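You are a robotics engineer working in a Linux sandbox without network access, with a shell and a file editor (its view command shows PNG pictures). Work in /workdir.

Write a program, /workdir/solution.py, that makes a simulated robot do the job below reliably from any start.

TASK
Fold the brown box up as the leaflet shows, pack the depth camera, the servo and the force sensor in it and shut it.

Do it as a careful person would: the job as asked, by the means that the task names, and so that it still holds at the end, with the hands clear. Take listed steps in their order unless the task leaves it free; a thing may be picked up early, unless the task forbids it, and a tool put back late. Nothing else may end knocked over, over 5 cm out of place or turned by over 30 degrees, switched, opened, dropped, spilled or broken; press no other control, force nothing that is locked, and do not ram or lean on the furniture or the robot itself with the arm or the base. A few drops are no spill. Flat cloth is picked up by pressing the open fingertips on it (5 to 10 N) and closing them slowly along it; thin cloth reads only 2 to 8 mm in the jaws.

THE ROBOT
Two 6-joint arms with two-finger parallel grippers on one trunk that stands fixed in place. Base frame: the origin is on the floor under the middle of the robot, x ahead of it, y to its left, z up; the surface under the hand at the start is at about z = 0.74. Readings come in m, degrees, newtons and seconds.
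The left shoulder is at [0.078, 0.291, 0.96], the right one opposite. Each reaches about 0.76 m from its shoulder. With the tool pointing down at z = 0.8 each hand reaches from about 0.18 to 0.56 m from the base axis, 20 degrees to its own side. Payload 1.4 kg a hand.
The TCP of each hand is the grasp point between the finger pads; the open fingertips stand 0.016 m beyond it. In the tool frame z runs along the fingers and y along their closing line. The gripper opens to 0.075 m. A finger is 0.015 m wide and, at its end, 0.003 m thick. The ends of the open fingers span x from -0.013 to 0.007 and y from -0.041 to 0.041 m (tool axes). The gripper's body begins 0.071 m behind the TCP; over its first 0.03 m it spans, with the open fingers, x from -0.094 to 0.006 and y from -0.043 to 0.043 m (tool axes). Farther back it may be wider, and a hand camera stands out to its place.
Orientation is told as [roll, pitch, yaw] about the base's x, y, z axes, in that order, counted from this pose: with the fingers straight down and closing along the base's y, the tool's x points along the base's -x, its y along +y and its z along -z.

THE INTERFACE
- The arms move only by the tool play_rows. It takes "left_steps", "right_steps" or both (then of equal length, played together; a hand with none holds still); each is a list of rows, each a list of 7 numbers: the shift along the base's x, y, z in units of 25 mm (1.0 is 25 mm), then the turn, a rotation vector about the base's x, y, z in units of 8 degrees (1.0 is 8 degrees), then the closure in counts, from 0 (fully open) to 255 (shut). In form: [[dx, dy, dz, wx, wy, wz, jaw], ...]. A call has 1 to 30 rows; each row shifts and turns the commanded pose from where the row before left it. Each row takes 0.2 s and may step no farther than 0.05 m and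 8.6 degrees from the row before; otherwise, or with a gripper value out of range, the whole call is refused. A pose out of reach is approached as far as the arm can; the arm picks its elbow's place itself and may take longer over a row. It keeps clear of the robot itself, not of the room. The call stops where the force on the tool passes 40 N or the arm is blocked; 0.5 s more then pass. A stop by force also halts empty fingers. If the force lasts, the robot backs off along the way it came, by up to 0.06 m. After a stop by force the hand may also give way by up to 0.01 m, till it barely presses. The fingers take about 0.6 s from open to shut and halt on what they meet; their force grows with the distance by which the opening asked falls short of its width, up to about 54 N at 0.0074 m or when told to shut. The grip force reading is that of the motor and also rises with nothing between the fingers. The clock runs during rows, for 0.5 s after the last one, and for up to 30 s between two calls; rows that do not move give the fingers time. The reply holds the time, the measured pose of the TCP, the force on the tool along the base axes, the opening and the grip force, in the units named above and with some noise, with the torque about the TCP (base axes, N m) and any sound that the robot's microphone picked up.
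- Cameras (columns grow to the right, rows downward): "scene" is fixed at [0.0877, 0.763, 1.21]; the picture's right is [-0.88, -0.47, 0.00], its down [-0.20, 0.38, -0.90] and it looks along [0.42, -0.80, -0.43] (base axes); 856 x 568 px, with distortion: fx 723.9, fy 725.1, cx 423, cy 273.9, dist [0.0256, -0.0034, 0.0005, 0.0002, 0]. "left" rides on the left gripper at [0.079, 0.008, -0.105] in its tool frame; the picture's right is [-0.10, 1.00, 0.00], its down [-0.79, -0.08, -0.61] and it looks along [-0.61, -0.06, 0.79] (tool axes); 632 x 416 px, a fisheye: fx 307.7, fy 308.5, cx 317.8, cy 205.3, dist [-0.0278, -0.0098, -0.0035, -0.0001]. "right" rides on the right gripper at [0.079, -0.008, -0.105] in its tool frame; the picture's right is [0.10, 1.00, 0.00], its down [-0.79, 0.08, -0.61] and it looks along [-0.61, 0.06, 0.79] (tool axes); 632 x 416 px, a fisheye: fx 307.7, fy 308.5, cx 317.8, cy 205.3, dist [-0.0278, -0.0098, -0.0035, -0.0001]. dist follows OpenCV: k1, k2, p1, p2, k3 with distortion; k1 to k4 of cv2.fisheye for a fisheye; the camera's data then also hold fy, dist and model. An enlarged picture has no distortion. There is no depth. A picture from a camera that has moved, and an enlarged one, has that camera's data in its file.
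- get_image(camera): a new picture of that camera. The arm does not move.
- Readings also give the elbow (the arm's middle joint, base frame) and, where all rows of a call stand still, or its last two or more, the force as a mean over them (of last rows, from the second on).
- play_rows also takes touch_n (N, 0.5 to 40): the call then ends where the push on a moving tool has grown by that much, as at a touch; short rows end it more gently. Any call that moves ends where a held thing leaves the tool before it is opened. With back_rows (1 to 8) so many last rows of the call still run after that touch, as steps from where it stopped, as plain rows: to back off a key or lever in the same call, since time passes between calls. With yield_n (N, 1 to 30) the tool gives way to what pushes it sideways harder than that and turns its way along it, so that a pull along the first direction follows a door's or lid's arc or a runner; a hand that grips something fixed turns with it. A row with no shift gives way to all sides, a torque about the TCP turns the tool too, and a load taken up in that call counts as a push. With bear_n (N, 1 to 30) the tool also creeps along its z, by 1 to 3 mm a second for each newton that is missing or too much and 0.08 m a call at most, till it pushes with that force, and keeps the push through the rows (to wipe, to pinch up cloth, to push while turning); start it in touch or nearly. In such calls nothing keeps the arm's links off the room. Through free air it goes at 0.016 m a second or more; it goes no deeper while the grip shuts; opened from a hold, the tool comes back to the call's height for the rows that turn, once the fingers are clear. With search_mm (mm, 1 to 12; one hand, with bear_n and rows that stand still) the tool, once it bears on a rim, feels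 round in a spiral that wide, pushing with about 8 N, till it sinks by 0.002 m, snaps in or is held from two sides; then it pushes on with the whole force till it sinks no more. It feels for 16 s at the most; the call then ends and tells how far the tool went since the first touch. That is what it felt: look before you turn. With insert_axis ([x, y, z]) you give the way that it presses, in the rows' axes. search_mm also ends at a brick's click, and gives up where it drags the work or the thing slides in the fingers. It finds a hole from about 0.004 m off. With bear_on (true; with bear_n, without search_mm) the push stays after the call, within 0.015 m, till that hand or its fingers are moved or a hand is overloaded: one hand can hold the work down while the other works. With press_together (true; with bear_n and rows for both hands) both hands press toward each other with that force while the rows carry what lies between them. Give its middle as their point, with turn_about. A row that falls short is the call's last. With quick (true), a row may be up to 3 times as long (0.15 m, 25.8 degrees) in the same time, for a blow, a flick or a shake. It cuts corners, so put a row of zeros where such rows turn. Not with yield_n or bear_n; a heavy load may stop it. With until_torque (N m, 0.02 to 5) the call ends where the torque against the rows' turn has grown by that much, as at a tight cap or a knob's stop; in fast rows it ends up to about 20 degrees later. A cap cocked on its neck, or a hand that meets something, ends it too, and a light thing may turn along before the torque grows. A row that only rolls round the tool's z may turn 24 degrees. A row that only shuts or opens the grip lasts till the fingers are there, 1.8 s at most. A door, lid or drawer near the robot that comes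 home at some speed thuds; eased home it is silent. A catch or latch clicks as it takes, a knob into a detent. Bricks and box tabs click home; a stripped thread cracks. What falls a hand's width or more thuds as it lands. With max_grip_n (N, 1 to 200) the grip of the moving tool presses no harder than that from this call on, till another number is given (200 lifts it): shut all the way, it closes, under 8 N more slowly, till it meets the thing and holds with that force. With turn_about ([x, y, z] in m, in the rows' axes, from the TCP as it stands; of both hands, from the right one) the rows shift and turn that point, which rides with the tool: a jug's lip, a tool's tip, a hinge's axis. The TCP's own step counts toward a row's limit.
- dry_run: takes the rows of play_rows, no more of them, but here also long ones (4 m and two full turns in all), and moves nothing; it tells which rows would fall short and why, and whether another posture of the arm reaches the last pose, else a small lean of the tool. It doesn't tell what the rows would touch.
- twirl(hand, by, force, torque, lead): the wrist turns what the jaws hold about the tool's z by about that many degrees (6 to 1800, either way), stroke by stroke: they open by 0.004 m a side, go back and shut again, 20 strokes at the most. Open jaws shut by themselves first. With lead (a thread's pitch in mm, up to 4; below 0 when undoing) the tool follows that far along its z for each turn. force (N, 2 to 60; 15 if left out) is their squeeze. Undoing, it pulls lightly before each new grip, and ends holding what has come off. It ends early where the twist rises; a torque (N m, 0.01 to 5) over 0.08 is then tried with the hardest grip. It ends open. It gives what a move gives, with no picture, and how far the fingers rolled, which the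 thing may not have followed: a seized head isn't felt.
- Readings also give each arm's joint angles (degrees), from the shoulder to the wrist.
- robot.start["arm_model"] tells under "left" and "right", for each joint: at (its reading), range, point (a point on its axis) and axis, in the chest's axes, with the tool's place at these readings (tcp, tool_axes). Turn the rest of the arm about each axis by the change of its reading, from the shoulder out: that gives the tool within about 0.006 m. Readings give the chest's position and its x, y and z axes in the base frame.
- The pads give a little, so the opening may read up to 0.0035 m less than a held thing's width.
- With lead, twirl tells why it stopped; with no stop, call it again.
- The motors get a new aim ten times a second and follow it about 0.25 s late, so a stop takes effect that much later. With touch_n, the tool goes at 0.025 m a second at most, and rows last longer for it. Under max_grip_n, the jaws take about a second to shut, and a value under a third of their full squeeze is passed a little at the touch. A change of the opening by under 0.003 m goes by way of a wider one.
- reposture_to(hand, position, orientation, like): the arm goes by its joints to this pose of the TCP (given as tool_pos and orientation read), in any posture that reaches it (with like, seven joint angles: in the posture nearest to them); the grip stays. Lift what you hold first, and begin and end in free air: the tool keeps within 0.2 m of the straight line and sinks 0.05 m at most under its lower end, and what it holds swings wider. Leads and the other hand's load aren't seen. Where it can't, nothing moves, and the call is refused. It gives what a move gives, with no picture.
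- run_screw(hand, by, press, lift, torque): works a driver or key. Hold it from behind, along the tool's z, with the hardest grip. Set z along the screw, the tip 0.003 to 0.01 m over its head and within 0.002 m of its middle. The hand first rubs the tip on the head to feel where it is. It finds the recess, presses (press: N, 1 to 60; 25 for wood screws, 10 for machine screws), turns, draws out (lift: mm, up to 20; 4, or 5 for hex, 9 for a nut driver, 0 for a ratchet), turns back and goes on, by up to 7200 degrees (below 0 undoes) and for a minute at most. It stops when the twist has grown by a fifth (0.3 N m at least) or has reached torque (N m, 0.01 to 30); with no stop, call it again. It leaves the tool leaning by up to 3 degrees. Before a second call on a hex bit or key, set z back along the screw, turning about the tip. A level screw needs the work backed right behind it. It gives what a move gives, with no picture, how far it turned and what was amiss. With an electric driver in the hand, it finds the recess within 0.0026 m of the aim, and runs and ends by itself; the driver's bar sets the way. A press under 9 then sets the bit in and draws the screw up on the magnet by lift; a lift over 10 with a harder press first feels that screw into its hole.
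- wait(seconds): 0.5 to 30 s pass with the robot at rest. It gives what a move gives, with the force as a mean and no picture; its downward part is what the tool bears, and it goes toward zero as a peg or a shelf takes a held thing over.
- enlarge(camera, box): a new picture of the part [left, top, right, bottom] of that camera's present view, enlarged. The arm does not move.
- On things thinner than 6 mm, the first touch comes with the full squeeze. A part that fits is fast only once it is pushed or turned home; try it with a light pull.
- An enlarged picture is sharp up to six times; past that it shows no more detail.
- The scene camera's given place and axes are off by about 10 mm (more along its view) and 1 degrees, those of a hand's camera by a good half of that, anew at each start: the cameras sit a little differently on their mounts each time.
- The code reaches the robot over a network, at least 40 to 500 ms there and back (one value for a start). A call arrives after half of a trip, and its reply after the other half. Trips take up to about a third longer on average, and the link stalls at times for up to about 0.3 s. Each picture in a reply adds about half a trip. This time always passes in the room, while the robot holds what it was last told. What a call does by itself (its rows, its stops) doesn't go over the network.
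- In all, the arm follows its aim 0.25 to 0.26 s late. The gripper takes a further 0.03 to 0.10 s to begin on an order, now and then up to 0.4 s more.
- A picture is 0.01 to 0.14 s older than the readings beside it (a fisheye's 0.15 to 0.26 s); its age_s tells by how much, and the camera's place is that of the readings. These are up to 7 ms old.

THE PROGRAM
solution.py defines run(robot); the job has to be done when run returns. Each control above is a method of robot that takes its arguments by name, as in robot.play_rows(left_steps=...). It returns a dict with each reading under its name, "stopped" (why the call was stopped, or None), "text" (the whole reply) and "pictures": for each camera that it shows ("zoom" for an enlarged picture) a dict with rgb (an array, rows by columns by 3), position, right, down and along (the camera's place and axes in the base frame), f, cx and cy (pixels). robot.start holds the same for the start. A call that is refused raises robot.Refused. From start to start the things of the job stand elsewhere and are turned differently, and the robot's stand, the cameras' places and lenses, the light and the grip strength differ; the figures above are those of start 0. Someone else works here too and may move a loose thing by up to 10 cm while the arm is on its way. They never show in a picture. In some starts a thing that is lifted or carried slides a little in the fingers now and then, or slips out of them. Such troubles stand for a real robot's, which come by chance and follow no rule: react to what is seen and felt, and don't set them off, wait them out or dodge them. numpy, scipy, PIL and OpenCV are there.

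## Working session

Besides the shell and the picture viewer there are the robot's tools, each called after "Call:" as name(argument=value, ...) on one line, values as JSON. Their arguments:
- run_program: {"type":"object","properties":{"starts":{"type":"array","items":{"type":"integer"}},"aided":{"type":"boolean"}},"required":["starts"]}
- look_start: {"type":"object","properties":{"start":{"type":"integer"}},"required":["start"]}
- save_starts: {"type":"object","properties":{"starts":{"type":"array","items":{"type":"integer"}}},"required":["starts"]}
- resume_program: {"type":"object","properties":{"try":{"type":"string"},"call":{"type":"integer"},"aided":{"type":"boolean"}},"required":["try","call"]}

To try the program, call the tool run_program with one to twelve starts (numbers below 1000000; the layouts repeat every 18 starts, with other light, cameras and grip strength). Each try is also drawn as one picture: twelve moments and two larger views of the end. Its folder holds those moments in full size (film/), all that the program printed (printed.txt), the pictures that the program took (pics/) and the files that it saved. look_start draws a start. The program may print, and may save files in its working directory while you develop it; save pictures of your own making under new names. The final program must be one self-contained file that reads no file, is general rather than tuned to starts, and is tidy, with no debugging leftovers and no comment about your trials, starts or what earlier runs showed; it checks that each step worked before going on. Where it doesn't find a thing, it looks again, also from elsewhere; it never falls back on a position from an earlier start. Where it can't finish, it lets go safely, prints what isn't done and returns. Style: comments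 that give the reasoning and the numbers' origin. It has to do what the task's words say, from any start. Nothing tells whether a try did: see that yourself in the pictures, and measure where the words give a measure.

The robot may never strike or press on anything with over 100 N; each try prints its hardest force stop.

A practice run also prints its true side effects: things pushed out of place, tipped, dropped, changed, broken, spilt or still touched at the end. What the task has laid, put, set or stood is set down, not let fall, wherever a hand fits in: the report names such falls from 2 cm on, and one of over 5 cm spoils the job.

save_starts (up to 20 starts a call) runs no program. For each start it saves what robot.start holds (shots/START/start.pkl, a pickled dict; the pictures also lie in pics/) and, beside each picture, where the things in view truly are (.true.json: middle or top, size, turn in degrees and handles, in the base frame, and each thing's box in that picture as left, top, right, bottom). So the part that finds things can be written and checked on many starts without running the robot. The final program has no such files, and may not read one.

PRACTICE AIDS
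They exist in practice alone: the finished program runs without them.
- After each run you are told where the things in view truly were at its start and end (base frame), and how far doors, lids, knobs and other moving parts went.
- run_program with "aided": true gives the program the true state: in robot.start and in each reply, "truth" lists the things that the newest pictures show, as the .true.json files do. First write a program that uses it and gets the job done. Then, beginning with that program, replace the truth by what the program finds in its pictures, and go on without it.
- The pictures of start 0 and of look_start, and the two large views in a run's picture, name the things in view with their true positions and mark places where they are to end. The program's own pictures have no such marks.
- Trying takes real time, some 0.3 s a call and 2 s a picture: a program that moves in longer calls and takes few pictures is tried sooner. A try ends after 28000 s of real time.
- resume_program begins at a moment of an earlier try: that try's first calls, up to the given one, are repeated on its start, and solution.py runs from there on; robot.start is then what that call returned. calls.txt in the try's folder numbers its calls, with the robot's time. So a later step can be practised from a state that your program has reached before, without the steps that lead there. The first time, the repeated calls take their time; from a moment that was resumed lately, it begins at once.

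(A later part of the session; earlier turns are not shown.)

```bash
cd /workdir; cat src/i_job.py | head -330
```

```text
# ---------------------------------------------------------------- folding
# A crease that is held bent for some seconds keeps about 0.68 of what it was bent beyond
# 15 degrees. So a panel that is to stay square must be folded to about 150.
LATCHED = {'front': 89.4, 'top': 83, 'inner': 96, ('side', 1): 89, ('side', -1): 89,
           ('front ear', 1): 90, ('front ear', -1): 90}     # the angles that the tabs lock


def ray(degrees):
    return np.array([cosd(degrees), sind(degrees)])


def on_inner(front, rolled, along, off):
    """(out, up) from the front crease: a point off the inner wall's outer face, when that has
    rolled by so many degrees from the front wall's plane."""
    return 45 * ray(front) + 6.7 * ray(front + 0.65 * rolled) + along * ray(front + rolled) + off * ray(front + rolled - 90)


def on_lid(back, lid, along, off):
    """(out, up) from the back crease: a point off the lid's outer face."""
    return 45 * ray(back) + along * ray(back + lid) + off * ray(back + lid - 90)


def on_flap(back, lid, flap, along, off):
    return on_lid(back, lid, 128, 0) + along * ray(back + lid + flap) + off * ray(back + lid + flap - 90)


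def carried_by(name):
    """A panel and those that hang on it."""
    return [other for other, panel in PANELS.items() if PANELS[name].index in panel.line]


def stances(arms, pitches=(0, 10, 20, 30, -10, -20)):
    """Options for a hand that works across a crease: its camera to either side, and its lean along the crease."""
    return [(0.25 * abs(pitch) + 3 * (arm.pose()[0][2] > 0.9), arm, (camera, pitch))
            for arm in arms for camera in (1, -1) for pitch in pitches]


class Folder(Packer):
    def bite(self, name, to):
        """Bends a panel toward an angle within one hand: one fingertip pins its parent, the other pad
        holds its edge, and the hand rolls inward. The squeeze draws the fingertip into the crease, where
        it can't slide. To fold a standing panel right over, it stands farther in, and the jaws do the work."""
        edge = 'inner' if name == 'top' else name
        length = 49.5 if name == 'top' else PANELS[name].length
        flat, over = self.bent(edge) < 13, self.bent(edge) > 40
        start = -3 * flat                  # at first the outer tip is a card's thickness lower

        def inside_by():
            return min(OPEN - 6 - length * cosd(self.bent(edge)), length + 2) if over else 4

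        def width():
            return inside_by() + length * cosd(self.bent(edge)) + CARD / 2 * sind(self.bent(edge))

        def press(by):
            return np.interp(by, [20, 45], [22, 16])

        def plan(box, camera, pitch, along, roll):
            crease, low, wide = Crease(box, name), 1.5 + 6 * sind(abs(pitch)), min(OPEN, width() + 9)
            return [tip_aim(crease.point(-inside_by(), up, along), facing(crease.out, camera, -by, pitch), gap, -crease.out, -force * Z)
                    for up, by, gap, force in ((max(25, 12 + length * sind(self.bent(edge))), start, wide, 0),
                                               (low, start, wide, press(0)), (low, roll, wide - 12, press(roll)))]

        room = 45 if name[0] == 'side' else 18
        # A finger that leans along the crease would reach a flat panel's edge only with its corner.
        options = [(cost + 0.02 * abs(along) + flat * max(0, abs(stance[1]) - 8) + 2.5 * less, arm, (*stance, along, roll))
                   for cost, arm, stance in stances(self.arms) for along in (0, room, -room)
                   for less, roll in enumerate([29] if over else np.minimum([50, 44, 38, 32], to))]
        action, (_, down, _) = self.alone(plan, options, carried_by(name))
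        arm, crease, before, roll = action.arm, Crease(self.box, name), self.bent(edge), action.settings[3]
        self.bear(arm, down)
        # The links flex under the press, unseen by the readings: so the roll is counted from the pose as now read.
        landed, pivot = arm.pose()[1], arm.tip(-crease.out)

        def pinning(by, gap, force):
            # The squeeze draws the inner fingertip toward the crease; the arm takes some of that over.
            return arm.boosted(tip_aim(pivot, turn(crease.axis, by - start) @ landed, gap, -crease.out,
                                       -force * (Z + np.interp(by, [start, 8], [0, 0.1]) * crease.out)))

        def span(by):
            """The opening for a roll: a hard squeeze on a flat panel, else what folds it as far as goes or is wanted."""
            if over:
                fold = 80 + (to - 80) * by / roll
                return (CARD / 2 * (1 + cosd(fold)) + inside_by() * sind(fold)) / sind(fold - by)
            return length - 9 if flat else max(0, 2 + length * cosd(to - roll))

        # The jaws close slowly, or their jolt would stop the call.
        for gap, enough in zip(width() - np.array([1.5, 4.8, 8.1]), (10, 8, 0) if flat else (2, 0)):
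            going = self.play({arm: [(arm.told_q, now) for now in np.arange(gap, arm.told_gap, 1.2)[::-1]]}, max_grip_n=200)
            if arm.grip > enough or not going:
                break
        # The roll goes in short calls, so that the press can be kept up between them.
        rolled = start
        for rolls in np.linspace(start, roll, 33)[1:].reshape(8, -1):
            if flat and not (going and arm.grip > 1):
                break
            # While friction alone holds the fingertip, the hand must not pull on it; later it must not let the box wander.
            pivot = np.where(Z + (before + rolled < 18), arm.tip(-crease.out), pivot)
            gaps, grip = [span(by) for by in rolls], 7 if over else 30 if flat else 22
            aims = [pinning(by, max(now, arm.gap - 3) if over else arm.gap, press(by)) for by, now in zip(rolls, gaps)]
            going = self.play({arm: [(q, now) for (q, _), now in zip(self.way(arm, aims), gaps)]}, max_grip_n=grip)
            rolled = rolls[-1]
            if going:
                arm.keep_up(press(rolled))
        if arm.grip > 1 or not flat:
            self.wait(3)
        if not flat and arm.gap < inside_by() * cosd(roll) + length * (0.33 if over else 1):
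            self.jaws(arm, span(roll), max_grip_n=16 if over else 35)
            self.wait(4)
        arm.boost, arm.told_gap, folded = 0, arm.gap, over or not flat and arm.gap < span(roll) + 10
        self.leave(arm, pinning(rolled, arm.gap, 10), pinning(rolled, min(OPEN, length + 20), 6), pinning(rolled, OPEN, 0).moved(Z * 0.01),
                   pinning(rolled / 2, OPEN, 0).moved(Z * 0.05), pinning(0, OPEN, 0).moved(Z * 0.075))
        guesses = [('top', 6, 3), ('inner', 12, 10)] if name == 'top' else [(name, min(75, 0.55 * to) if folded else before + 15, 25)]
        # A side that is folded right over levers its ears back against the flat walls.
        guesses += [(ear, self.angle(ear) - 1, 4) for ear in carried_by(name)[1:] if not flat and name != 'top']
        self.look_across(arm, crease.out, guesses)

    def look_across(self, arm, out, guesses):
        """Looks at a panel from beyond its edge and from well inside its crease: in any one view
        it may be seen edge-on, or its edge may move along the line of sight."""
        (p, R), views = arm.pose(), []

        def plan(_, shift, yaw):
            return [Aim(p + shift * MM * out, turn(Z, yaw) @ R, OPEN)]

        for far in (70, -90):
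            options = [(abs(far - shift - 88 * out @ turn(Z, yaw) @ R[:, 0]) / 5 + abs(yaw) / 50, arm, (shift, yaw))
                       for shift in (-90, -60, -20, 0, 30, 60) for yaw in (0, 25, -25, 50, -50)]
            self.travel(arm, self.choose(plan, options, busy=self.other_balls(arm, 0.015)).aims(self.box)[0])
            views.append(self.view(arm))
        self.look(arm, guesses, views)

    def holding_spots(self, name):
        """Where the other hand can pin the blank while one works at the front or at the back."""
        if name == 'front':
            return [('back', 0, 92), ('lid', 0, 140), ('lid', 0, 180), ('lid', 0, 220)]
        if self.tracker.fixed:
            return [('base', u, -35) for u in (0, 45, -45)] + [('top', u, -118) for u in (0, 70, -70)]
        return [('top', u, -116) for u in (0, 70, -70)] + [('inner', u, -150) for u in (70, -70)]

    def push_ear(self, name, to):
        """Sweeps an ear in with a pad. It pushes low, where the side wall doesn't give way."""
        end = name[0].split()[0]
        arm = self.roles()[end == 'back']

        def plan(box, ahead, lean):
            crease = Crease(box, name)
            up, inward = crease.axis * np.sign(crease.axis[2]), unit(crease.up * [1, 1, 0])
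            tilt = turn(unit(cross(Z, arm.chain.point[0] - crease.at)), lean)

            def at(angle, clear=0, force=0.0):
                along, push = ray(angle) @ [crease.out, crease.up], ray(angle + 90) @ [crease.out, crease.up]
                R = (tilt @ turn(cross(Z, inward), np.interp(angle, [60, 120], [0, 8]))
                     @ turn(cross(crease.out, inward), ahead) @ facing(cross(-crease.out, Z)))
                slant = max(0, ahead - angle)          # then the ear's end meets the pad first
                clear = (clear + CARD / 2 + 13 * sind(slant)) / cosd(slant) + 4 * max(0, sind(angle - 90 - ahead))
                point = crease.at + (along * (crease.length - 13) - up * 12 - push * clear - 6 * R[:, 0]) * MM
                aim = tip_aim(point, R, 36, -inward, push * force)
                # A fingertip that scrapes over the blank would catch in a crease.
                lowest = aim.p[2] + (R[2, 2] * TIP - np.abs(R[2, :2]) @ [0.006, 0.021]) - box.t[0][2]
                return aim.moved(Z * max(0, 9 * MM - lowest))

            beside = at(crease.angle, 13 + 33 * norm(up[:2]))      # the ear's upper edge overhangs
            return [beside.moved(Z * 0.05), beside,
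                    *[at(angle, 0, 0.8) for angle in np.linspace(crease.angle, to, 10)[1:]],
                    at(to - 30), at(to - 55, 3), at(to - 55, 3).moved(Z * 0.05)]

        def tight(*stance):
            beside = plan(self.box, *stance)[1]
            return max(0, 5 - hand_distance(beside.p, beside.R, beside.gap, points).min())

        points = self.obstacles()
        action = self.choose(plan, [(0.3 * abs(lean) + 0.05 * abs(ahead - 10) + 3 * tight(ahead, lean), arm, (ahead, lean))
                                    for ahead in range(-40, 41, 10) for lean in (0, 6, 12, 20, 28, -6)], list(PANELS))
        self.hold_down(action, self.holding_spots(end), 22)
        aims = self.begin(action)
        self.move(arm, aims[1], step=15)
        self.settle(arm, aims[1], 2)
        self.move(arm, *aims[2:-3], step=8)
        self.wait(5)
        self.move(arm, *aims[-3:], step=15)
        self.look(arm, [(name, 75, 33), (('side', name[1]), self.angle(('side', name[1])) - 3, 9)])

    def square_side(self, name):
        """A side that gave way under its ears is pushed a little past upright with a pad."""
        arm = self.roles()[0]

        def plan(box, camera, pitch):
            crease = Crease(box, name)
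            along = -35 * np.sign(crease.axis @ box.R[0][:, 1])
            return [tip_aim(crease.point(out, up, along), facing(crease.out, camera, 0, pitch), 50, crease.out)
                    for out, up in ((28, 62), (28, 30), (-2, 30), (20, 32), (20, 65))]

        action = self.choose(plan, stances([arm]), list(PANELS))
        self.hold_down(action, self.holding_spots('front'), 22)
        aims = self.begin(action)
        self.move(arm, *aims[1:3], step=10)
        self.move(arm, *aims[3:], step=12)
        self.look(arm, [(name, 82, 18)])

    def pin_base(self, action):
        self.hold_down(action, [('base', u, v) for u in (0, 40, -40) for v in (32, 20)], 25)

    def raise_front(self):
        """A leaning finger slides under the inner wall, whose creases were bitten, and lifts both walls."""
        arm = self.roles()[0]

        def plan(box, camera, pitch):
            crease, low = Crease(box, 'front'), 3.5 + 6 * sind(abs(pitch))
            stops = [((115, 35), 0), ((108, low), 0), ((85, low), 0)] + [
                (on_inner(front, rolled, 30, off), force) for front, rolled, off, force in (
                    (8, 22, 6, 1), (18, 26, 3, 1), (32, 32, 1.5, 1), (48, 37, 1.5, 1.3), (64, 41, 1.5, 1.6),
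                    (80, 44, 1.5, 2), (60, 30, 1.5, 0), (40, 20, 3, 0))] + [((85, 75), 0), ((75, 115), 0)]
            return [tip_aim(crease.point(*at), facing(crease.out, camera, 35, pitch), OPEN, crease.out, -crease.out * force)
                    for at, force in stops]

        action = self.choose(plan, stances([arm]), list(PANELS))
        self.pin_base(action)
        aims = self.begin(action)
        self.move(arm, aims[1], step=12)
        self.settle(arm, aims[1])
        self.move(arm, *aims[2:-4], step=6)
        self.wait(4)
        self.move(arm, *aims[-4:], step=12)
        self.look_across(arm, Crease(self.box, 'front').out, [('front', 42, 20), ('inner', self.angle('inner'), 8)])

    def crease_top(self):
        """Of the narrow top's two creases, whichever gives first goes on giving, and that must be
        the first one. So the pads clamp the second, and the hand rolls about the first."""
        arm = self.roles()[0]

        def plan(box, camera, pitch):
            crease = Crease(box, 'front')
            front, wall = crease.angle, crease.angle + self.bent('inner')
            stops = ((front, wall, 72, 36, 0), (front, wall, -3, 36, 0), (front, wall - 10, -3, 0, 0), (38, 85, -3, 0, 5),
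                     (38, 120, -3, 0, 5), (42, 97, -3, 0, 0), (42, 92, -3, 30, 0), (42, 90, 72, 40, 0))
            return [tip_aim(crease.point(*45 * ray(front) + along * ray(wall)), facing(crease.out, camera, 90 - wall, pitch),
                            gap, None, force * ray(front - 90) @ [crease.out, Z]) for front, wall, along, gap, force in stops]

        action = self.choose(plan, stances([arm]), list(PANELS))
        self.hold_down(action, self.holding_spots('front'), 22)
        aims = self.begin(action)
        self.move(arm, aims[1], step=12)
        self.settle(arm, aims[1])
        self.move(arm, aims[2], swing=2, max_grip_n=30)
        self.move(arm, *aims[3:5], step=4, swing=2)
        self.wait(5)
        self.move(arm, *aims[5:], step=12, swing=5)
        self.look_across(arm, Crease(self.box, 'front').out, [('front', 40, 15), ('top', 45, 20), ('inner', 6, 4)])

    def rolled(self):
        """The rolled inner wall is hard to see, but nothing else keeps the front wall upright."""
        return self.angle('front') > 82

    def roll_over(self):
        """The back of the leading finger pushes low on the inner wall, which stands the front wall
        up, till the other finger can hold that from outside. Then it rolls the inner wall over the
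        ears and down. A hard, rolling pinch just over the base draws the tabs into their slots."""
        arm = self.roles()[0]

        def plan(box, camera, pitch):
            crease, low = Crease(box, 'front'), 5.5 + 6 * sind(abs(pitch))

            def pad(finger, at, lean, gap, out=0, down=0):
                return tip_aim(crease.point(*at), facing(crease.out, camera, lean, pitch), gap, finger * crease.out,
                               out * crease.out - down * Z)

            behind = on_inner(crease.angle, self.bent('inner'), 14, 16)
            # This way was worked out on a model of the three creases, to allow for errors of 4 mm.
            stops = [((-20, 90), 0, 34), ((-20, 58), 0, 34), ((-20, 20), 0, 32)] if self.rolled() else [
                ((behind[0] + 3, 100), 43, 41), (behind, 43, 41), ((29, 60), 43, 41, -1.5, 0), ((2, 56), 49, 45, -2.5, 1),
                ((-12, 58), 46, 40, -4, 1), ((-22, 64), 51, 37, -4, 0), ((-24, 53), 31, 41, -3.5, 3),
                ((-26, 44), 19, 33, -0.5, 5), ((-29, 38), 11, 31, 1, 5), ((-27, 20), 0, 32, 2, 3)]
            return [*[pad(-1, *stop) for stop in stops], pad(1, (2.5, low), 0, 27, 0, 2),
                    pad(1, (1.5, low), 7, 0), pad(1, (1.5, low), -2, 0), pad(1, (3, low), 4, 15)]

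        action = self.choose(plan, stances([arm]), list(PANELS))
        self.pin_base(action)
        _, behind, *rolling, pinch, draw, loosen = self.begin(action)
        self.move(arm, behind, step=10, max_grip_n=200)
        self.settle(arm, behind, 2)
        self.clicks *= self.rolled()
        for aim in rolling:
            # The robot may take the wall that slips past its fingers for a lost load, and stop.
            if not self.move(arm, aim, step=2, swing=3) and not self.struck:
                self.move(arm, aim, step=2, swing=3)
            if self.struck or arm.force[2] > 25:
                break
        else:
            for aim in (pinch, draw, loosen, pinch, draw):
                self.move(arm, aim, swing=1.5)
            self.wait(2)
        # Two walls and the ear between them are under 10 mm thick.
        tight = 6 < arm.gap < 11
        here = Aim(*arm.pose(), arm.gap + 26)
        self.leave(arm, here, here.moved(Z * 0.04), here.moved(Z * 0.09))
        guesses = [('front', 80, 25), ('top', 75 if tight else 50, 4), ('inner', 102, 4) if tight else ('inner', 60, 25)]
        guesses += [(name, min(self.angle(name) + 4, 89), 3) for name in list(LATCHED)[3:]]
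        self.look_across(arm, Crease(self.box, 'front').out, guesses)
        if self.rolled() and self.clicks < 2:
            self.latch()
        if self.rolled() and self.clicks:
            self.tracker.fix(LATCHED)
            self.look(arm)

    def latch(self):
        """A press on the rolled wall's ridge clicks its tabs home."""
        arm = self.roles()[0]

        def plan(box, camera, pitch):
            crease = Crease(box, 'front')
            aim = tip_aim(self.ridge(box), facing(crease.out, camera, 0, pitch), 0)
            return [aim.moved(Z * 0.03), aim.pushing(-28 * Z)]

        action = self.choose(plan, stances([arm]), list(PANELS))
        self.pin_base(action)
        press = self.begin(action)[1]
        if not self.rolled():
            return
        arm.pressing = True
        self.bear(arm, press.pushing(-14 * Z))
        for force in (22, 28, 28):
            if self.clicks < 2:
                self.move(arm, arm.bearing(press.pushing(-force * Z)))
        self.ease_off(arm)

    @staticmethod
    def ridge(box):
        return box.point('top', [0, -118, 0])
```

```bash
cd /workdir; sed -n 330,620p src/i_job.py
```

```text
        return box.point('top', [0, -118, 0])

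    def raise_back(self):
        """One hand tips the tray up by its front wall, so that the other can get under the lid.
        That one then stays there while the tray is set down again, and pushes the back wall upright."""
        front, back = self.roles()

        def pushing(box, camera, pitch):
            crease = Crease(box, 'back')

            def at(tilt, wall, lid):
                return on_lid(tilt + wall, lid, 60, 5) + 140 * (ray(tilt) - ray(0))

            # Pushed near its crease, the lid stays almost straight, so its wings pass the back ears.
            stops = [((235, 50), 60, 0), ((170, 38), 60, 0), ((80, 38), 60, 0), (at(25, 12, 15), 60, 0)]
            stops += [(at(tilt, wall, 13), lean, 3 * ray(tilt + wall + 105)) for tilt, wall, lean in (
                (17, 27, 56), (8, 44, 51), (0, 62, 45), (0, 78, 38), (0, 90, 32))]
            stops += [(at(0, 70, 10), 35, 0), (on_lid(40, 5, 60, 12), 50, 0), (on_lid(35, 5, 150, 25), 55, 0)]
            return [tip_aim(crease.point(*point), facing(crease.out, camera, lean, pitch), 0, None,
                            force * np.ones(2) @ [crease.out, Z]) for point, lean, force in stops]

        def tipping(box, camera, pitch):
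            crease = Crease(box, 'front')
            grip = tip_aim(self.ridge(box) - Z * 13.5 * MM, facing(crease.out, camera, 0, pitch), 30)
            tipped = [Aim(crease.at + turn(crease.axis, -tilt) @ (grip.p - crease.at), turn(crease.axis, -tilt) @ grip.R, 0,
                          -force * Z, torque=crease.axis * torque) for tilt, force, torque in (
                (0, 4, 0), (12, 4, 0), (25, 4, 0), (17, 8, 0.4), (8, 8, 0.4), (0, 8, 0.4))]
            return [grip.moved(Z * 0.04), grip, *tipped]

        self.park(back)
        tip = self.begin(self.choose(tipping, stances([front]), list(PANELS)))
        push = self.choose(pushing, stances([back]), list(PANELS)).aims(self.box)
        self.move(front, tip[1], step=12)
        self.jaws(front, 0, max_grip_n=35)
        if not 5 < front.gap < 13:
            raise Trouble('the front wall is not between the fingers')
        self.travel(back, push[0])
        self.settle(back, push[0], 2)
        self.move(front, *tip[2:5], swing=4)
        self.move(back, *push[1:4], step=10)
        for held, pushed in zip(tip[5:], push[4:]):
            self.play({front: self.way(front, [held]), back: self.way(back, [pushed])}, step=6, swing=3)
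        self.move(back, *push[7:9], step=6)
        self.wait(4)
        self.move(back, *push[9:], step=10)
        here = Aim(*front.pose(), 25)
        self.move(front, here)
        self.move(front, here.moved(Z * 0.07), step=15)
        self.tracker.guess('back', 45, 15)
        self.look_round()

    def shut(self):
        """One hand holds the tray by its ridge while the other folds the lid over, its lower finger
        behind the back wall. Then the first pushes the flap in behind the front wall. The flap
        was creased short of square, so it springs against that wall and keeps the lid shut."""
        front, back = self.roles()

        def lid_pad(box, camera, pitch, point, lean, gap, force=(0, 0)):
            crease = Crease(box, 'back')
            return tip_aim(crease.point(*point), facing(crease.out, camera, lean, pitch), gap, -crease.out,
                           np.array(force) @ [crease.out, Z])

        def flap_tip(box, camera, pitch, point, lean=25, force=(0, 0), gap=0):
            crease = Crease(box, 'back')
            return tip_aim(crease.point(*point), facing(-crease.out, camera, lean, pitch), gap, None,
                           np.array(force) @ [crease.out, Z])

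        def folding(box, *stance):
            wall, lid = self.angle('back'), self.angle('lid')
            lean = max(40, 100 - wall - lid)
            stops = [(on_lid(wall, lid, 150, 30), lean, 0), (on_lid(wall, lid, 60, 14), lean, 0),
                     (on_lid(66, 8, 60, 5), 42, 0, (-2, 1)), (on_lid(78, 10, 60, 5), 38, 0, (-2.5, 0)),
                     (on_lid(90, 12, 60, 5), 32, 0, (-3, -1))]
            stops += [(on_lid(90, lid, 60, off), lean, 71, (out, -3.5)) for lid, off, lean, out in (
                (24, 4, 28, -2), (35, 3, 28, -1.7), (45, 2.5, 28, -1.5), (58, 1.5, 30, -1.3), (64, 1.5, 33, -1))]
            return [lid_pad(box, *stance, *stop) for stop in stops]

        def tucking(box, *stance):
            out = (self.ridge(box) - Crease(box, 'back').at) @ Crease(box, 'back').out / MM
            return [flap_tip(box, *stance, (out, 75), 35), flap_tip(box, *stance, (out, 46), 35, (0, -12)),
                    flap_tip(box, *stance, (out - 1, 50), 35), flap_tip(box, *stance, (-178, 72)),
                    flap_tip(box, *stance, (-178, 90))]

        fold = self.choose(folding, stances([back]), list(PANELS))
        tuck = self.choose(tucking, stances([front]), list(PANELS), fold.balls())
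        self.park(back)
        hold = self.begin(tuck)
        self.bear(front, hold[1])
        front.pressing = True
        box, aims = self.box, fold.aims(self.box)
        self.travel(back, aims[0])
        self.settle(back, aims[0], 1.5)
        self.move(back, aims[1], step=15, max_grip_n=200)
        self.move(back, *aims[2:-1], step=4)
        self.tracker.guess('back', 90, 2)
        # The wings must have gone in by now, or the fingertip would have been held back.
        if (back.tip(-Crease(box, 'back').out) - aims[-2].at)[2] > 10 * MM:
            self.move(back, *[aim.slack() for aim in aims[-3::-1]], step=8)
            self.look(front, [('back', 55, 10), ('lid', 20, 12)])
            raise Trouble('the wings did not go in')
        front.pressing = False
        self.move(front, *hold[2:-1], step=12)

        def both(to, flap, off, push, step=4):
            ahead = flap_tip(seen, *tuck.settings, on_flap(90, min(to, 75), flap, 25, off), force=(push, 0))
            behind = lid_pad(box, *fold.settings, on_lid(90, 64 + to - lid, 60, 1.5), 35, 71, (-1 - 0.7 * push, push / 3 - 4))
            self.play({front: self.way(front, [ahead]), back: self.way(back, [behind])}, step=step)

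        # The flap's end passes over the ridge only while the lid is less than 70 degrees down.
        for passing in (67, 64, 61):
            self.move(front, hold[-1], step=12)
            self.move(back, aims[-1], step=4)
            self.look(front, [('lid', 64, 8), ('flap', self.angle('flap'), 3)])
            seen, lid, flap = self.box, self.angle('back') + self.angle('lid') - 90, self.angle('flap')
            both(passing, flap, 12, 0, step=6)
            for angle, push in ((flap + 5, 2), (84, 5), (96, 6.5)):
                both(passing, angle, 5, push)
            both(78, 92, 5, 6)
            # A flap that stands on the ridge holds the finger up.
            tucked = front.force[2] < 13
            both(82 if tucked else passing, 92, 24, 0, step=8)
            if tucked:
                break
        both(86, 70, 28, 0, step=8)
        self.wait(3)
        self.press_lid(front, self.flush(seen, *tuck.settings))
        off = lid_pad(box, *fold.settings, on_lid(90, 86, 62, 3), 32, OPEN)
        self.move(back, off, off.moved(0.05 * (Z + Crease(box, 'back').out)), step=8)
        self.ease_off(front)
        self.move(front, Aim(*front.pose(), OPEN).moved(Z * 0.05))
        self.tracker.guess('lid', 90, 8)
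        self.look_round()

    def flush(self, box, camera, pitch):
        """With one fingertip on the lid and the other on the ridge, the lid goes down just flush."""
        crease = Crease(box, 'front')
        aim = tip_aim(self.ridge(box), facing(crease.out, camera, 0, pitch), 16, crease.out).moved(-crease.out * 2 * MM)
        return [aim.moved(Z * 0.035), aim.pushing(-14 * Z)]

    def press_lid(self, arm, aims):
        self.move(arm, aims[0], step=12)
        self.settle(arm, aims[0], 2)
        arm.pressing = True
        self.bear(arm, aims[1])
        self.wait(6)

    def press_again(self):
        action, aims = self.alone(self.flush, stances(self.roles()[:1]), list(PANELS))
        self.press_lid(action.arm, aims)
        self.wait(20)
        self.look_round()


# ---------------------------------------------------------------- the job
class Job(Folder):
    def __init__(self, robot, start):
        super().__init__(robot, start)
        self.undone, self.folding, self.lost = 'all', False, False

    def step(self, what, done, act, tries=3):
        """Repeats act, which is told how often it was tried before, till done() holds."""
        self.undone, slack = what, 45
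        for tried in range(tries):
            if done() and not self.lost:
                return
            try:
                if self.lost:
                    self.recover()
                    if done():
                        return
                if self.folding and self.angle('back') < 8 and self.off_place() > slack:
                    self.drag()
                    slack = 45
                act(tried)
            except (Trouble, self.robot.Refused) as trouble:
                print(f'{what}: {trouble}; looking again')
                self.lost, slack = True, 15 if isinstance(trouble, OutOfReach) else 45
        if self.lost:
            self.recover()
        if not done():
            raise Trouble('it did not work')

    def bend(self, what, name, least, wanted, act, tries):
        """Works on a crease till it keeps the wanted angle, but only once more after it has kept the least that will do."""
        needed = [wanted]

        def attempt(tried):
            before = self.bent(name)
            act(tried)
            needed.append(least if before > least else wanted)

        self.step(what, lambda: self.bent(name) > needed[-1], attempt, tries)

    def let_go(self):
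        """Opens the hands that are down at the work, and takes them straight up."""
        for arm in self.arms:
            here = Aim(*arm.pose(), min(OPEN, arm.gap + 25) if arm.gap > 2 else arm.told_gap)
            if here.p[2] < TABLE + 0.09:
                self.leave(arm, here, here.moved(Z * 0.03), here.moved(Z * 0.08))
            arm.pressing, arm.spots = False, None

    def recover(self):
        self.let_go()
        if self.edge is not None:
            self.look_round()
        self.lost = False

    def lay(self, *borne):
        """Clears the work place of things, and lays the box there."""
        self.folding, self.place = False, self.work_place(borne)
        for name in THINGS:
            self.step(f'set the {name} aside', lambda: name not in self.things or not self.in_the_way(name, self.things[name]),
                      lambda _: self.set_aside(name), 5)
        # The arms can mostly make do with a box that didn't quite get there.
        with suppress(Trouble):
            self.step('lay the box straight', lambda: self.off_place() < 25, lambda _: self.drag(), 4)
        self.folding = True

    def lay_out(self):
        self.step('find the blank', lambda: self.edge is not None, lambda _: self.survey())
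        for name in THINGS:
            self.step(f'find the {name}', lambda: name in self.things, lambda _: self.look_round(), 2)
        self.lay()

    def sides(self):
        for name in (('side', 1), ('side', -1)):
            self.bend('fold a side up', name, 76, 81, lambda _: self.bite(name, 151), 14)

    def fold_ears(self, ear, wanted):
        for name in ((ear, 1), (ear, -1)):
            # An ear short of square overhangs its wall's crease, and that wall then jams on it.
            self.bend('fold an ear in', name, 83, wanted, lambda tried: self.push_ear(name, min(153 + 3 * tried, 162)), 6)

    def ears(self):
        self.lay()
        self.fold_ears('back ear', 84.5)
        self.fold_ears('front ear', 84.5)
        for name in (('side', 1), ('side', -1)):
            self.bend('square a side', name, 60, 78, lambda _: self.square_side(name), 4)

    def front_wall(self):
        self.step('crease the inner wall', lambda: self.bent('inner') > 12.5, lambda _: self.bite('top', 42), 8)
        self.step('raise the front wall', lambda: self.angle('front') > 30, lambda _: self.raise_front())
        self.step("crease the wall's top", lambda: self.angle('top') > 32, lambda _: self.crease_top())

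    def inner_wall(self):
        self.step('roll the inner wall over till its tabs click', lambda: self.tracker.fixed, lambda _: self.roll_over(), 5)

    def fold_wing(self, name):
        self.bend('fold a wing in', name, 82, 86, lambda _: self.bite(name, 153 + 8 * (self.angle(name) > 78)), 14)

    def wings(self):
        near = self.roles()[0].side
        self.lay((87 * near, 215), (20, 245), (-20, 245))
        self.fold_wing(('wing', near))
        self.step('fold the flap in', lambda: self.angle('flap') > 48, lambda _: self.bite('flap', 102), 12)
        self.lay()
        self.fold_wing(('wing', -near))

    def back_wall(self):
        self.lost = True                   # the ears are looked at anew, in case they were brushed
        self.fold_ears('back ear', 83)
        self.step('raise the back wall', lambda: self.angle('back') > 35, lambda _: self.raise_back())

    def contents(self):
        for name in list(THINGS)[::-1]:
            self.step(f'pack the {name}', lambda: self.packed(name),
                      lambda _: self.pack(name) if name in self.things else self.look_round(), 7)

    def lid(self):
        self.bend('shut the lid', 'lid', 174, 177.5, lambda _: self.press_again() if self.bent('lid') > 165 else self.shut(), 5)


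def run(robot):
    job = Job(robot, robot.start)
    try:
        for stage in (job.lay_out, job.sides, job.ears, job.front_wall, job.inner_wall, job.wings, job.back_wall,
                      job.contents, job.lid):
            stage()
        print('The box is folded, packed and shut.')
    except (Trouble, robot.Refused) as trouble:
        print(f'Not done: {job.undone} ({trouble}), nor what comes after that.')
    job.let_go()
    job.park(*job.arms)
```

```bash
cd /workdir; cat src/e_arm.py src/f_plan.py
```

```text
# ---------------------------------------------------------------- moving
class Trouble(Exception):
    """A step could not be done."""


class OutOfReach(Trouble):
    """No posture fits a plan."""


class Aim:
    """A true pose of the TCP, the opening in mm, and the force that the hand is to exert at a point."""

    def __init__(self, p, R, gap, force=(0, 0, 0), at=None, torque=(0, 0, 0)):
        self.p, self.R, self.gap = np.asarray(p, float), R, gap
        self.force, self.torque = np.asarray(force, float), np.asarray(torque, float)
        self.at = self.p + R[:, 2] * TIP if at is None else at

    def moved(self, by):
        return Aim(self.p + by, self.R, self.gap, self.force, self.at + by, self.torque)

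    def pushing(self, force):
        return Aim(self.p, self.R, self.gap, force, self.at, self.torque)

    def slack(self, gap=None):
        """The same pose with no force, and with another opening if one is given."""
        return Aim(self.p, self.R, self.gap if gap is None else gap, at=self.at)


def tip_aim(point, R, gap, finger=None, force=(0, 0, 0), torque=(0, 0, 0)):
    """Puts at point the middle between the fingertips, or the pad's end that lies toward finger."""
    side = 0 if finger is None else np.sign(R[:, 1] @ finger)
    return Aim(point - R @ [0, side * gap / 2 * MM, TIP], R, gap, force, point, torque)


class Arm:
    STIFFNESS = np.array([300, 380, 380, 15, 11, 11])     # of the joints, N m per radian

    def __init__(self, name, eye, tracker):
        self.name, self.eye, self.tracker, self.chain = name, eye, tracker, tracker.chains[eye]
        self.side = 1 - 2 * eye
        self.lead = np.zeros(6)        # by which the command must lead the joints in free air
        self.boost = 0                 # N by which it must be told to press harder than is wanted
        self.pressing, self.spots = False, None     # whether it bears on the box, and where it pins it

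    def read(self, reply):
        name = self.name
        self.read_p = np.array(reply[name + '_tool_pos'])
        self.read_R = Rotation.from_euler('xyz', reply[name + '_orientation'], degrees=True).as_matrix() @ DOWN
        joints = np.radians(reply[name + '_joint angles'])[Chain.JOINTS]
        q = self.chain.solve(self.read_p, self.read_R, joints)
        self.q = joints if q is None else q
        self.force = np.array(reply.get(name + '_mean force', reply[name + '_contact_force']))
        self.torque = np.array(reply[name + '_ft_torque'])
        self.gap, self.grip = reply[name + '_finger_gap'] / MM, reply[name + '_finger_force']

    def resync(self):
        """After a stop the robot goes on from where the hand is."""
        self.told_p, self.told_R, self.told_q = self.read_p, self.read_R, self.q

    def pose(self, q=None):
        return self.chain.true(self.q if q is None else q, self.tracker.errors(self.eye))[:2]

    def tip(self, finger=None):
        p, R = self.pose()
        side = 0 if finger is None else np.sign(R[:, 1] @ finger)
        return p + R @ [0, side * self.gap / 2 * MM, TIP]

    def joints(self, aim, near=None):
        return self.chain.solve(aim.p, aim.R, self.q if near is None else near, self.tracker.errors(self.eye))

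    def strain(self, q, aim):
        """How far the command must lead the soft joints for the hand to exert the aim's force."""
        axes, points = self.chain.forward(q)[2:]
        return (axes * (cross(aim.at - points, aim.force) + aim.torque)).sum(1) / self.STIFFNESS

    def boosted(self, aim):
        """The arm's big joints press harder by boost. It acts at the wrist, which needs none."""
        more, wrist = -Z * self.boost, aim.p + aim.R @ [-0.044, 0, -0.2]
        return Aim(aim.p, aim.R, aim.gap, aim.force + more, aim.at, aim.torque + cross(wrist - aim.at, more))

    def bearing(self, aim):
        """An aim that presses down, at the height where the hand now rests."""
        return self.boosted(aim.moved(Z * (self.pose()[0] - aim.p)))

    def keep_up(self, press):
        self.boost += np.clip(0.6 * (press - self.force[2]), -7, 4)

    def rows(self, way, step, swing):
        """Rows through a way of (joint angles, opening)."""
        rows = []
        for q, gap in way:
            q = np.clip(q, *(self.chain.range + [0.005, -0.005]).T)
            p, R = self.chain.forward(q)[:2]
            shift, spin = p - self.told_p, np.degrees(rotvec(R @ self.told_R.T))
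            count = int(max(norm(shift) / (step * MM), norm(spin) / swing)) + 1
            for k in range(1, count + 1):
                now = self.told_gap + (gap - self.told_gap) * k / count
                rows.append([*shift / count / 0.025, *spin / count / 8, np.clip(255 * (1 - now / OPEN), 0, 255)])
            self.told_p, self.told_R, self.told_q, self.told_gap = p, R, q, gap
        return np.array(rows).tolist()


class Rig:
    """Both arms and their cameras."""

    def __init__(self, robot, start):
        self.robot, self.clicks, self.still = robot, 0, True
        self.struck = False            # whether the last rows were stopped by a force
        self.shy = 0                   # mm more to keep from the trunk, if the robot balks at a way
        names = ('left', 'right')
        self.tracker = Tracker([Chain(start['arm_model'][n], start['chest position']) for n in names], [])
        self.arms = [Arm(name, eye, self.tracker) for eye, name in enumerate(names)]
        self.take(start)
        for arm in self.arms:
            arm.resync()
            arm.told_gap = OPEN
            picture = start['pictures'][arm.name]
            axes = Rotation.from_matrix(np.transpose([picture[k] for k in ('right', 'down', 'along')]))
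            self.tracker.mounts.append((arm.read_R.T @ (picture['position'] - arm.read_p),
                                        arm.read_R.T @ axes.as_matrix()))

    def take(self, reply):
        for arm in self.arms:
            arm.read(reply)
        self.clicks += reply.get('text', '').count('click')
        return reply

    def wait(self, seconds):
        self.take(self.robot.wait(seconds=seconds))
        self.still = True

    def rest(self):
        """The arm creeps on for a second after its last row, and a picture is 0.2 s old."""
        if not self.still:
            self.wait(0.5)

    def play(self, ways, step=40, swing=8, **options):
        """Plays ways of joint angles for one or both arms. False if it was cut short."""
        rows = {arm: arm.rows(way, step, swing) for arm, way in ways.items()}
        count, self.still = max(map(len, rows.values())), False
        for own in rows.values():
            own += [[0] * 6 + own[-1][6:]] * (count - len(own))
        for first in range(0, count, 30):
            steps = {arm.name + '_steps': own[first:first + 30] for arm, own in rows.items()}
            reply = self.take(self.robot.play_rows(**steps, **options))
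            self.struck = 'force' in (reply['stopped'] or '')
            if reply['stopped'] or 'out of reach' in reply['text']:
                for arm in ways:
                    arm.resync()
                self.shy = min(self.shy + 4 * ("robot's body" in reply['text']), 12)
                return False
        return True

    def way(self, arm, aims):
        way, q = [], arm.q
        for aim in aims:
            q = arm.joints(aim, q)
            if arm.chain.margin(q) < -5:
                raise OutOfReach(f'the {arm.name} arm cannot reach its place')
            way.append((q + arm.strain(q, aim) + arm.lead, aim.gap))
        return way

    def move(self, arm, *aims, **options):
        return self.play({arm: self.way(arm, aims)}, **options)

    def leave(self, arm, *aims):
        """Takes a hand away from the work, leaning if need be. If that is stopped, it goes on, or it would drag the box."""
        for _ in range(2):
            postures = [loose_joints(arm, aim, arm.q) for aim in aims]
            if self.play({arm: [(q + arm.strain(q, aim), aim.gap) for q, aim in zip(postures, aims)]}, step=10):
                break
            aims = [aim for aim in aims[:-1] if aim.at[2] > arm.tip()[2] - 0.03 and not aim.force.any()] + [aims[-1]]

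    def settle(self, arm, aim, within=1.5):
        """In free air: makes up for the joints' friction. A full correction would overshoot."""
        q = loose_joints(arm, aim, arm.q)
        for _ in range(3):
            self.rest()
            arm.lead = arm.lead + 0.7 * (arm.told_q - arm.q - arm.lead)
            if norm(arm.pose()[0] - aim.p) < within * MM:
                break
            self.play({arm: [(q + arm.lead, aim.gap)]})

    def jaws(self, arm, gap, **options):
        self.play({arm: [(arm.told_q, gap)]}, **options)

    def bear(self, arm, aim):
        """Presses down with the aim's force on whatever the fingertips meet there. Slack in the
        joints makes the height uncertain, so it is taken from the readings, as is the force.
        The fingertips must have met it before the force is put on, or they would slide off their place."""
        press, arm.boost, height = -aim.force[2], 0, np.inf
        for depth in (2, 5, 8, 11):
            self.move(arm, aim.slack().moved(-Z * depth * MM), step=12)
            sunk, height = height - arm.pose()[0][2], arm.pose()[0][2]
            if arm.force[2] > 5 or (sunk < 1.5 * MM and depth > 5):
                break
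        for _ in range(4):
            height = arm.pose()[0][2]
            self.move(arm, arm.bearing(aim), step=8)
            if height - arm.pose()[0][2] < 2 * MM:
                arm.keep_up(press)
            if arm.force[2] > 0.85 * press:
                break
        if arm.force[2] < 0.3 * press:
            raise OutOfReach(f'the {arm.name} hand does not come to bear on the box')

    def picture(self, arm):
        return self.robot.get_image(camera=arm.name)['pictures'][arm.name]


# ---------------------------------------------------------------- choosing postures
def hand_distance(p, R, gap, points):
    """About how far (mm) points are from a hand. Its shape is taken from pictures of it."""
    x, y, z = ((points - p) @ R).T / MM
    back = TIP / MM - z                                  # counted from the fingertips
    beside = np.abs(y) - gap / 2                         # counted from the pads
    thick = np.interp(back, [0, 35, 52, 66], [3.5, 12, 22, 33])
    finger = np.max([-back, back - 88, x - 6, (-6 - back - x) * 0.7, -88 - x, -beside, (beside - thick) * 0.9], 0)
    rail = np.max([80 - back, back - 108, x - 6, -94 - x, np.abs(y) - 46], 0)
    motor = np.max([100 - back, back - 230, np.hypot(x + 46, y) - 32], 0)
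    camera = np.max([np.abs(back - 148) - 17, x - 104, -40 - x, np.abs(y) - 20], 0)
    return np.min([finger, rail, motor, camera], 0)


def hand_corners(p, R, gap):
    """The corners of a hand that can come lowest, other than the fingertips."""
    corners = [(x, s * y, 16 - back) for s in (1, -1) for x, y, back in (
        (6, gap / 2 + 33, 66), (-85, gap / 2 + 33, 66), (-50, gap / 2 + 15, 45), (104, 20, 148), (90, 20, 131))]
    return p + np.array(corners) * MM @ R.T


def facing(closing, camera=1, roll=0.0, pitch=0.0):
    """Tool axes: fingers down and closing along the level way closing, the camera to its left
    (1) or right (-1). pitch leans the hand toward its camera, roll then leans it toward closing."""
    x = camera * cross(Z, closing)
    R = np.transpose([x, cross(-Z, x), -Z])
    return turn(cross(Z, closing), roll) @ turn(cross(Z, x), pitch) @ R


def home_joints(arm, aim):
    """A first guess of the joint angles for an aim."""
    reach = aim.p - 0.17 * aim.R[:, 2] - 0.044 * aim.R[:, 0] - arm.chain.point[0]
    heading = np.arctan2(reach[1], reach[0])
    x = rot(-Z * heading) @ aim.R[:, 0]
    return np.array([-heading, 0.7, 1.1, 1.0, 1.57, np.arctan2(-x[1], -x[0] - 0.5 * x[2])])


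def arm_balls(arm, q):
    """Balls (middles, radii) that hold a hand, its camera and its forearm."""
    p, R, _, joints = arm.chain.forward(q)
    hand = np.array([(0, 8, 10), (-15, 35, 39), (-44, 90, 56), (-44, 150, 60), (88, 148, 22)]) * MM
    middles = [p + R @ [x, 0, TIP - back] for x, back, _ in hand] + [joints[4]]
    middles += [joints[3] + (joints[2] - joints[3]) * part for part in (0, 0.3, 0.6, 1)]
    return np.array(middles), np.r_[hand[:, 2], 0.058, 0.072, 0.05, 0.06, 0.06]


def apart(balls, others):
    return (norm(balls[0][:, None] - others[0]) - balls[1][:, None] - others[1]).min(initial=1) / MM


def off_trunk(p, R):
    """By how much (mm) the wrist and the camera keep out of the space that the robot guards round its trunk."""
    wrist, camera = p + R @ [-0.044, 0, -0.169], p + R @ [0.088, 0, -0.132]
    return min(wrist[0] - np.interp(wrist[2], [0.96, 1], [0.25, 0.19]), camera[0] - 0.16) / MM


def box_points(shape, skip=()):
    use = ~np.isin(EDGE_PANEL, [PANELS[name].index for name in skip if name in PANELS])
    return np.einsum('nij,nj->ni', shape.R[EDGE_PANEL[use]], EDGE_AT[use]) + shape.t[EDGE_PANEL[use]]


def thing_points(name, place):
    """Points round the top of a thing that lies at place (x, y, yaw)."""
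    long, wide = THINGS[name][0]
    rim = ring(long) if long == wide else np.clip(ring(60), [-long * MM, -wide * MM], [long * MM, wide * MM])
    return np.c_[rim, np.full(len(rim), 0.02)] @ rot(Z * place[2]).T + [*place[:2], TABLE]


class Crease:
    """Axes at a panel's crease, fixed to its parent: out from the crease, along it, and up."""

    def __init__(self, shape, name):
        panel = PANELS[name]
        R, t = shape.R[panel.parent.index], shape.t[panel.parent.index]
        self.at, self.out, self.up = R @ panel.at + t, R @ panel.out, R[:, 2]
        self.axis = R @ panel.axis
        self.angle, self.length = shape.angle[panel.index], panel.length

    def point(self, out, up, along=0.0):
        return self.at + (out * self.out + up * self.up + along * self.axis) * MM


def sind(degrees):
    return np.sin(np.radians(degrees))


def cosd(degrees):
    return np.cos(np.radians(degrees))


def loose_joints(arm, aim, near=None):
    """Joint angles for a pose in passing: where it is out of reach, the hand leans toward the arm's foot."""
    tip = aim.p + aim.R[:, 2] * TIP
    about = unit(cross(Z, arm.chain.point[0] - tip))
    for lean in range(0, 70, 5):
        R = turn(about, lean) @ aim.R
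        eased = Aim(tip - R[:, 2] * TIP, R, aim.gap)
        q = arm.joints(eased, home_joints(arm, eased) if near is None else near)
        if q is not None and q[2] > 0.6 and q[3] < arm.chain.range[3, 1] - 0.04:
            return np.clip(q, *(arm.chain.range + [0.03, -0.03]).T)
    raise OutOfReach(f'the {arm.name} arm cannot reach its place')


def joint_line(stops, gap):
    """A way straight through postures, in steps of 7 degrees at the most."""
    way = []
    for a, b in zip(stops, stops[1:]):
        way += [(q, gap) for q in np.linspace(a, b, int(np.abs(b - a).max() / 0.12) + 2)[1:]]
    return way


def leaning(arm, point, yaw, lean):
    """Tool axes for a hand over point: turned by yaw from its easiest bearing, and leaning toward its arm's foot."""
    home = unit((arm.chain.point[0] - point) * [1, 1, 0])
    return turn(cross(Z, home), lean) @ turn(Z, yaw) @ facing(cross(home, Z))


NO_BALLS = np.zeros((0, 3)), np.zeros(0)


class Action:
    """A plan with the arm and the settings that were chosen for it."""

    def __init__(self, arm, plan, settings, postures):
        self.arm, self.plan, self.settings, self.postures = arm, plan, settings, postures

    def aims(self, box):
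        return self.plan(box, *self.settings)

    def balls(self):
        middles, radii = zip(*[arm_balls(self.arm, q) for q in self.postures])
        return np.vstack(middles), np.hstack(radii)
```

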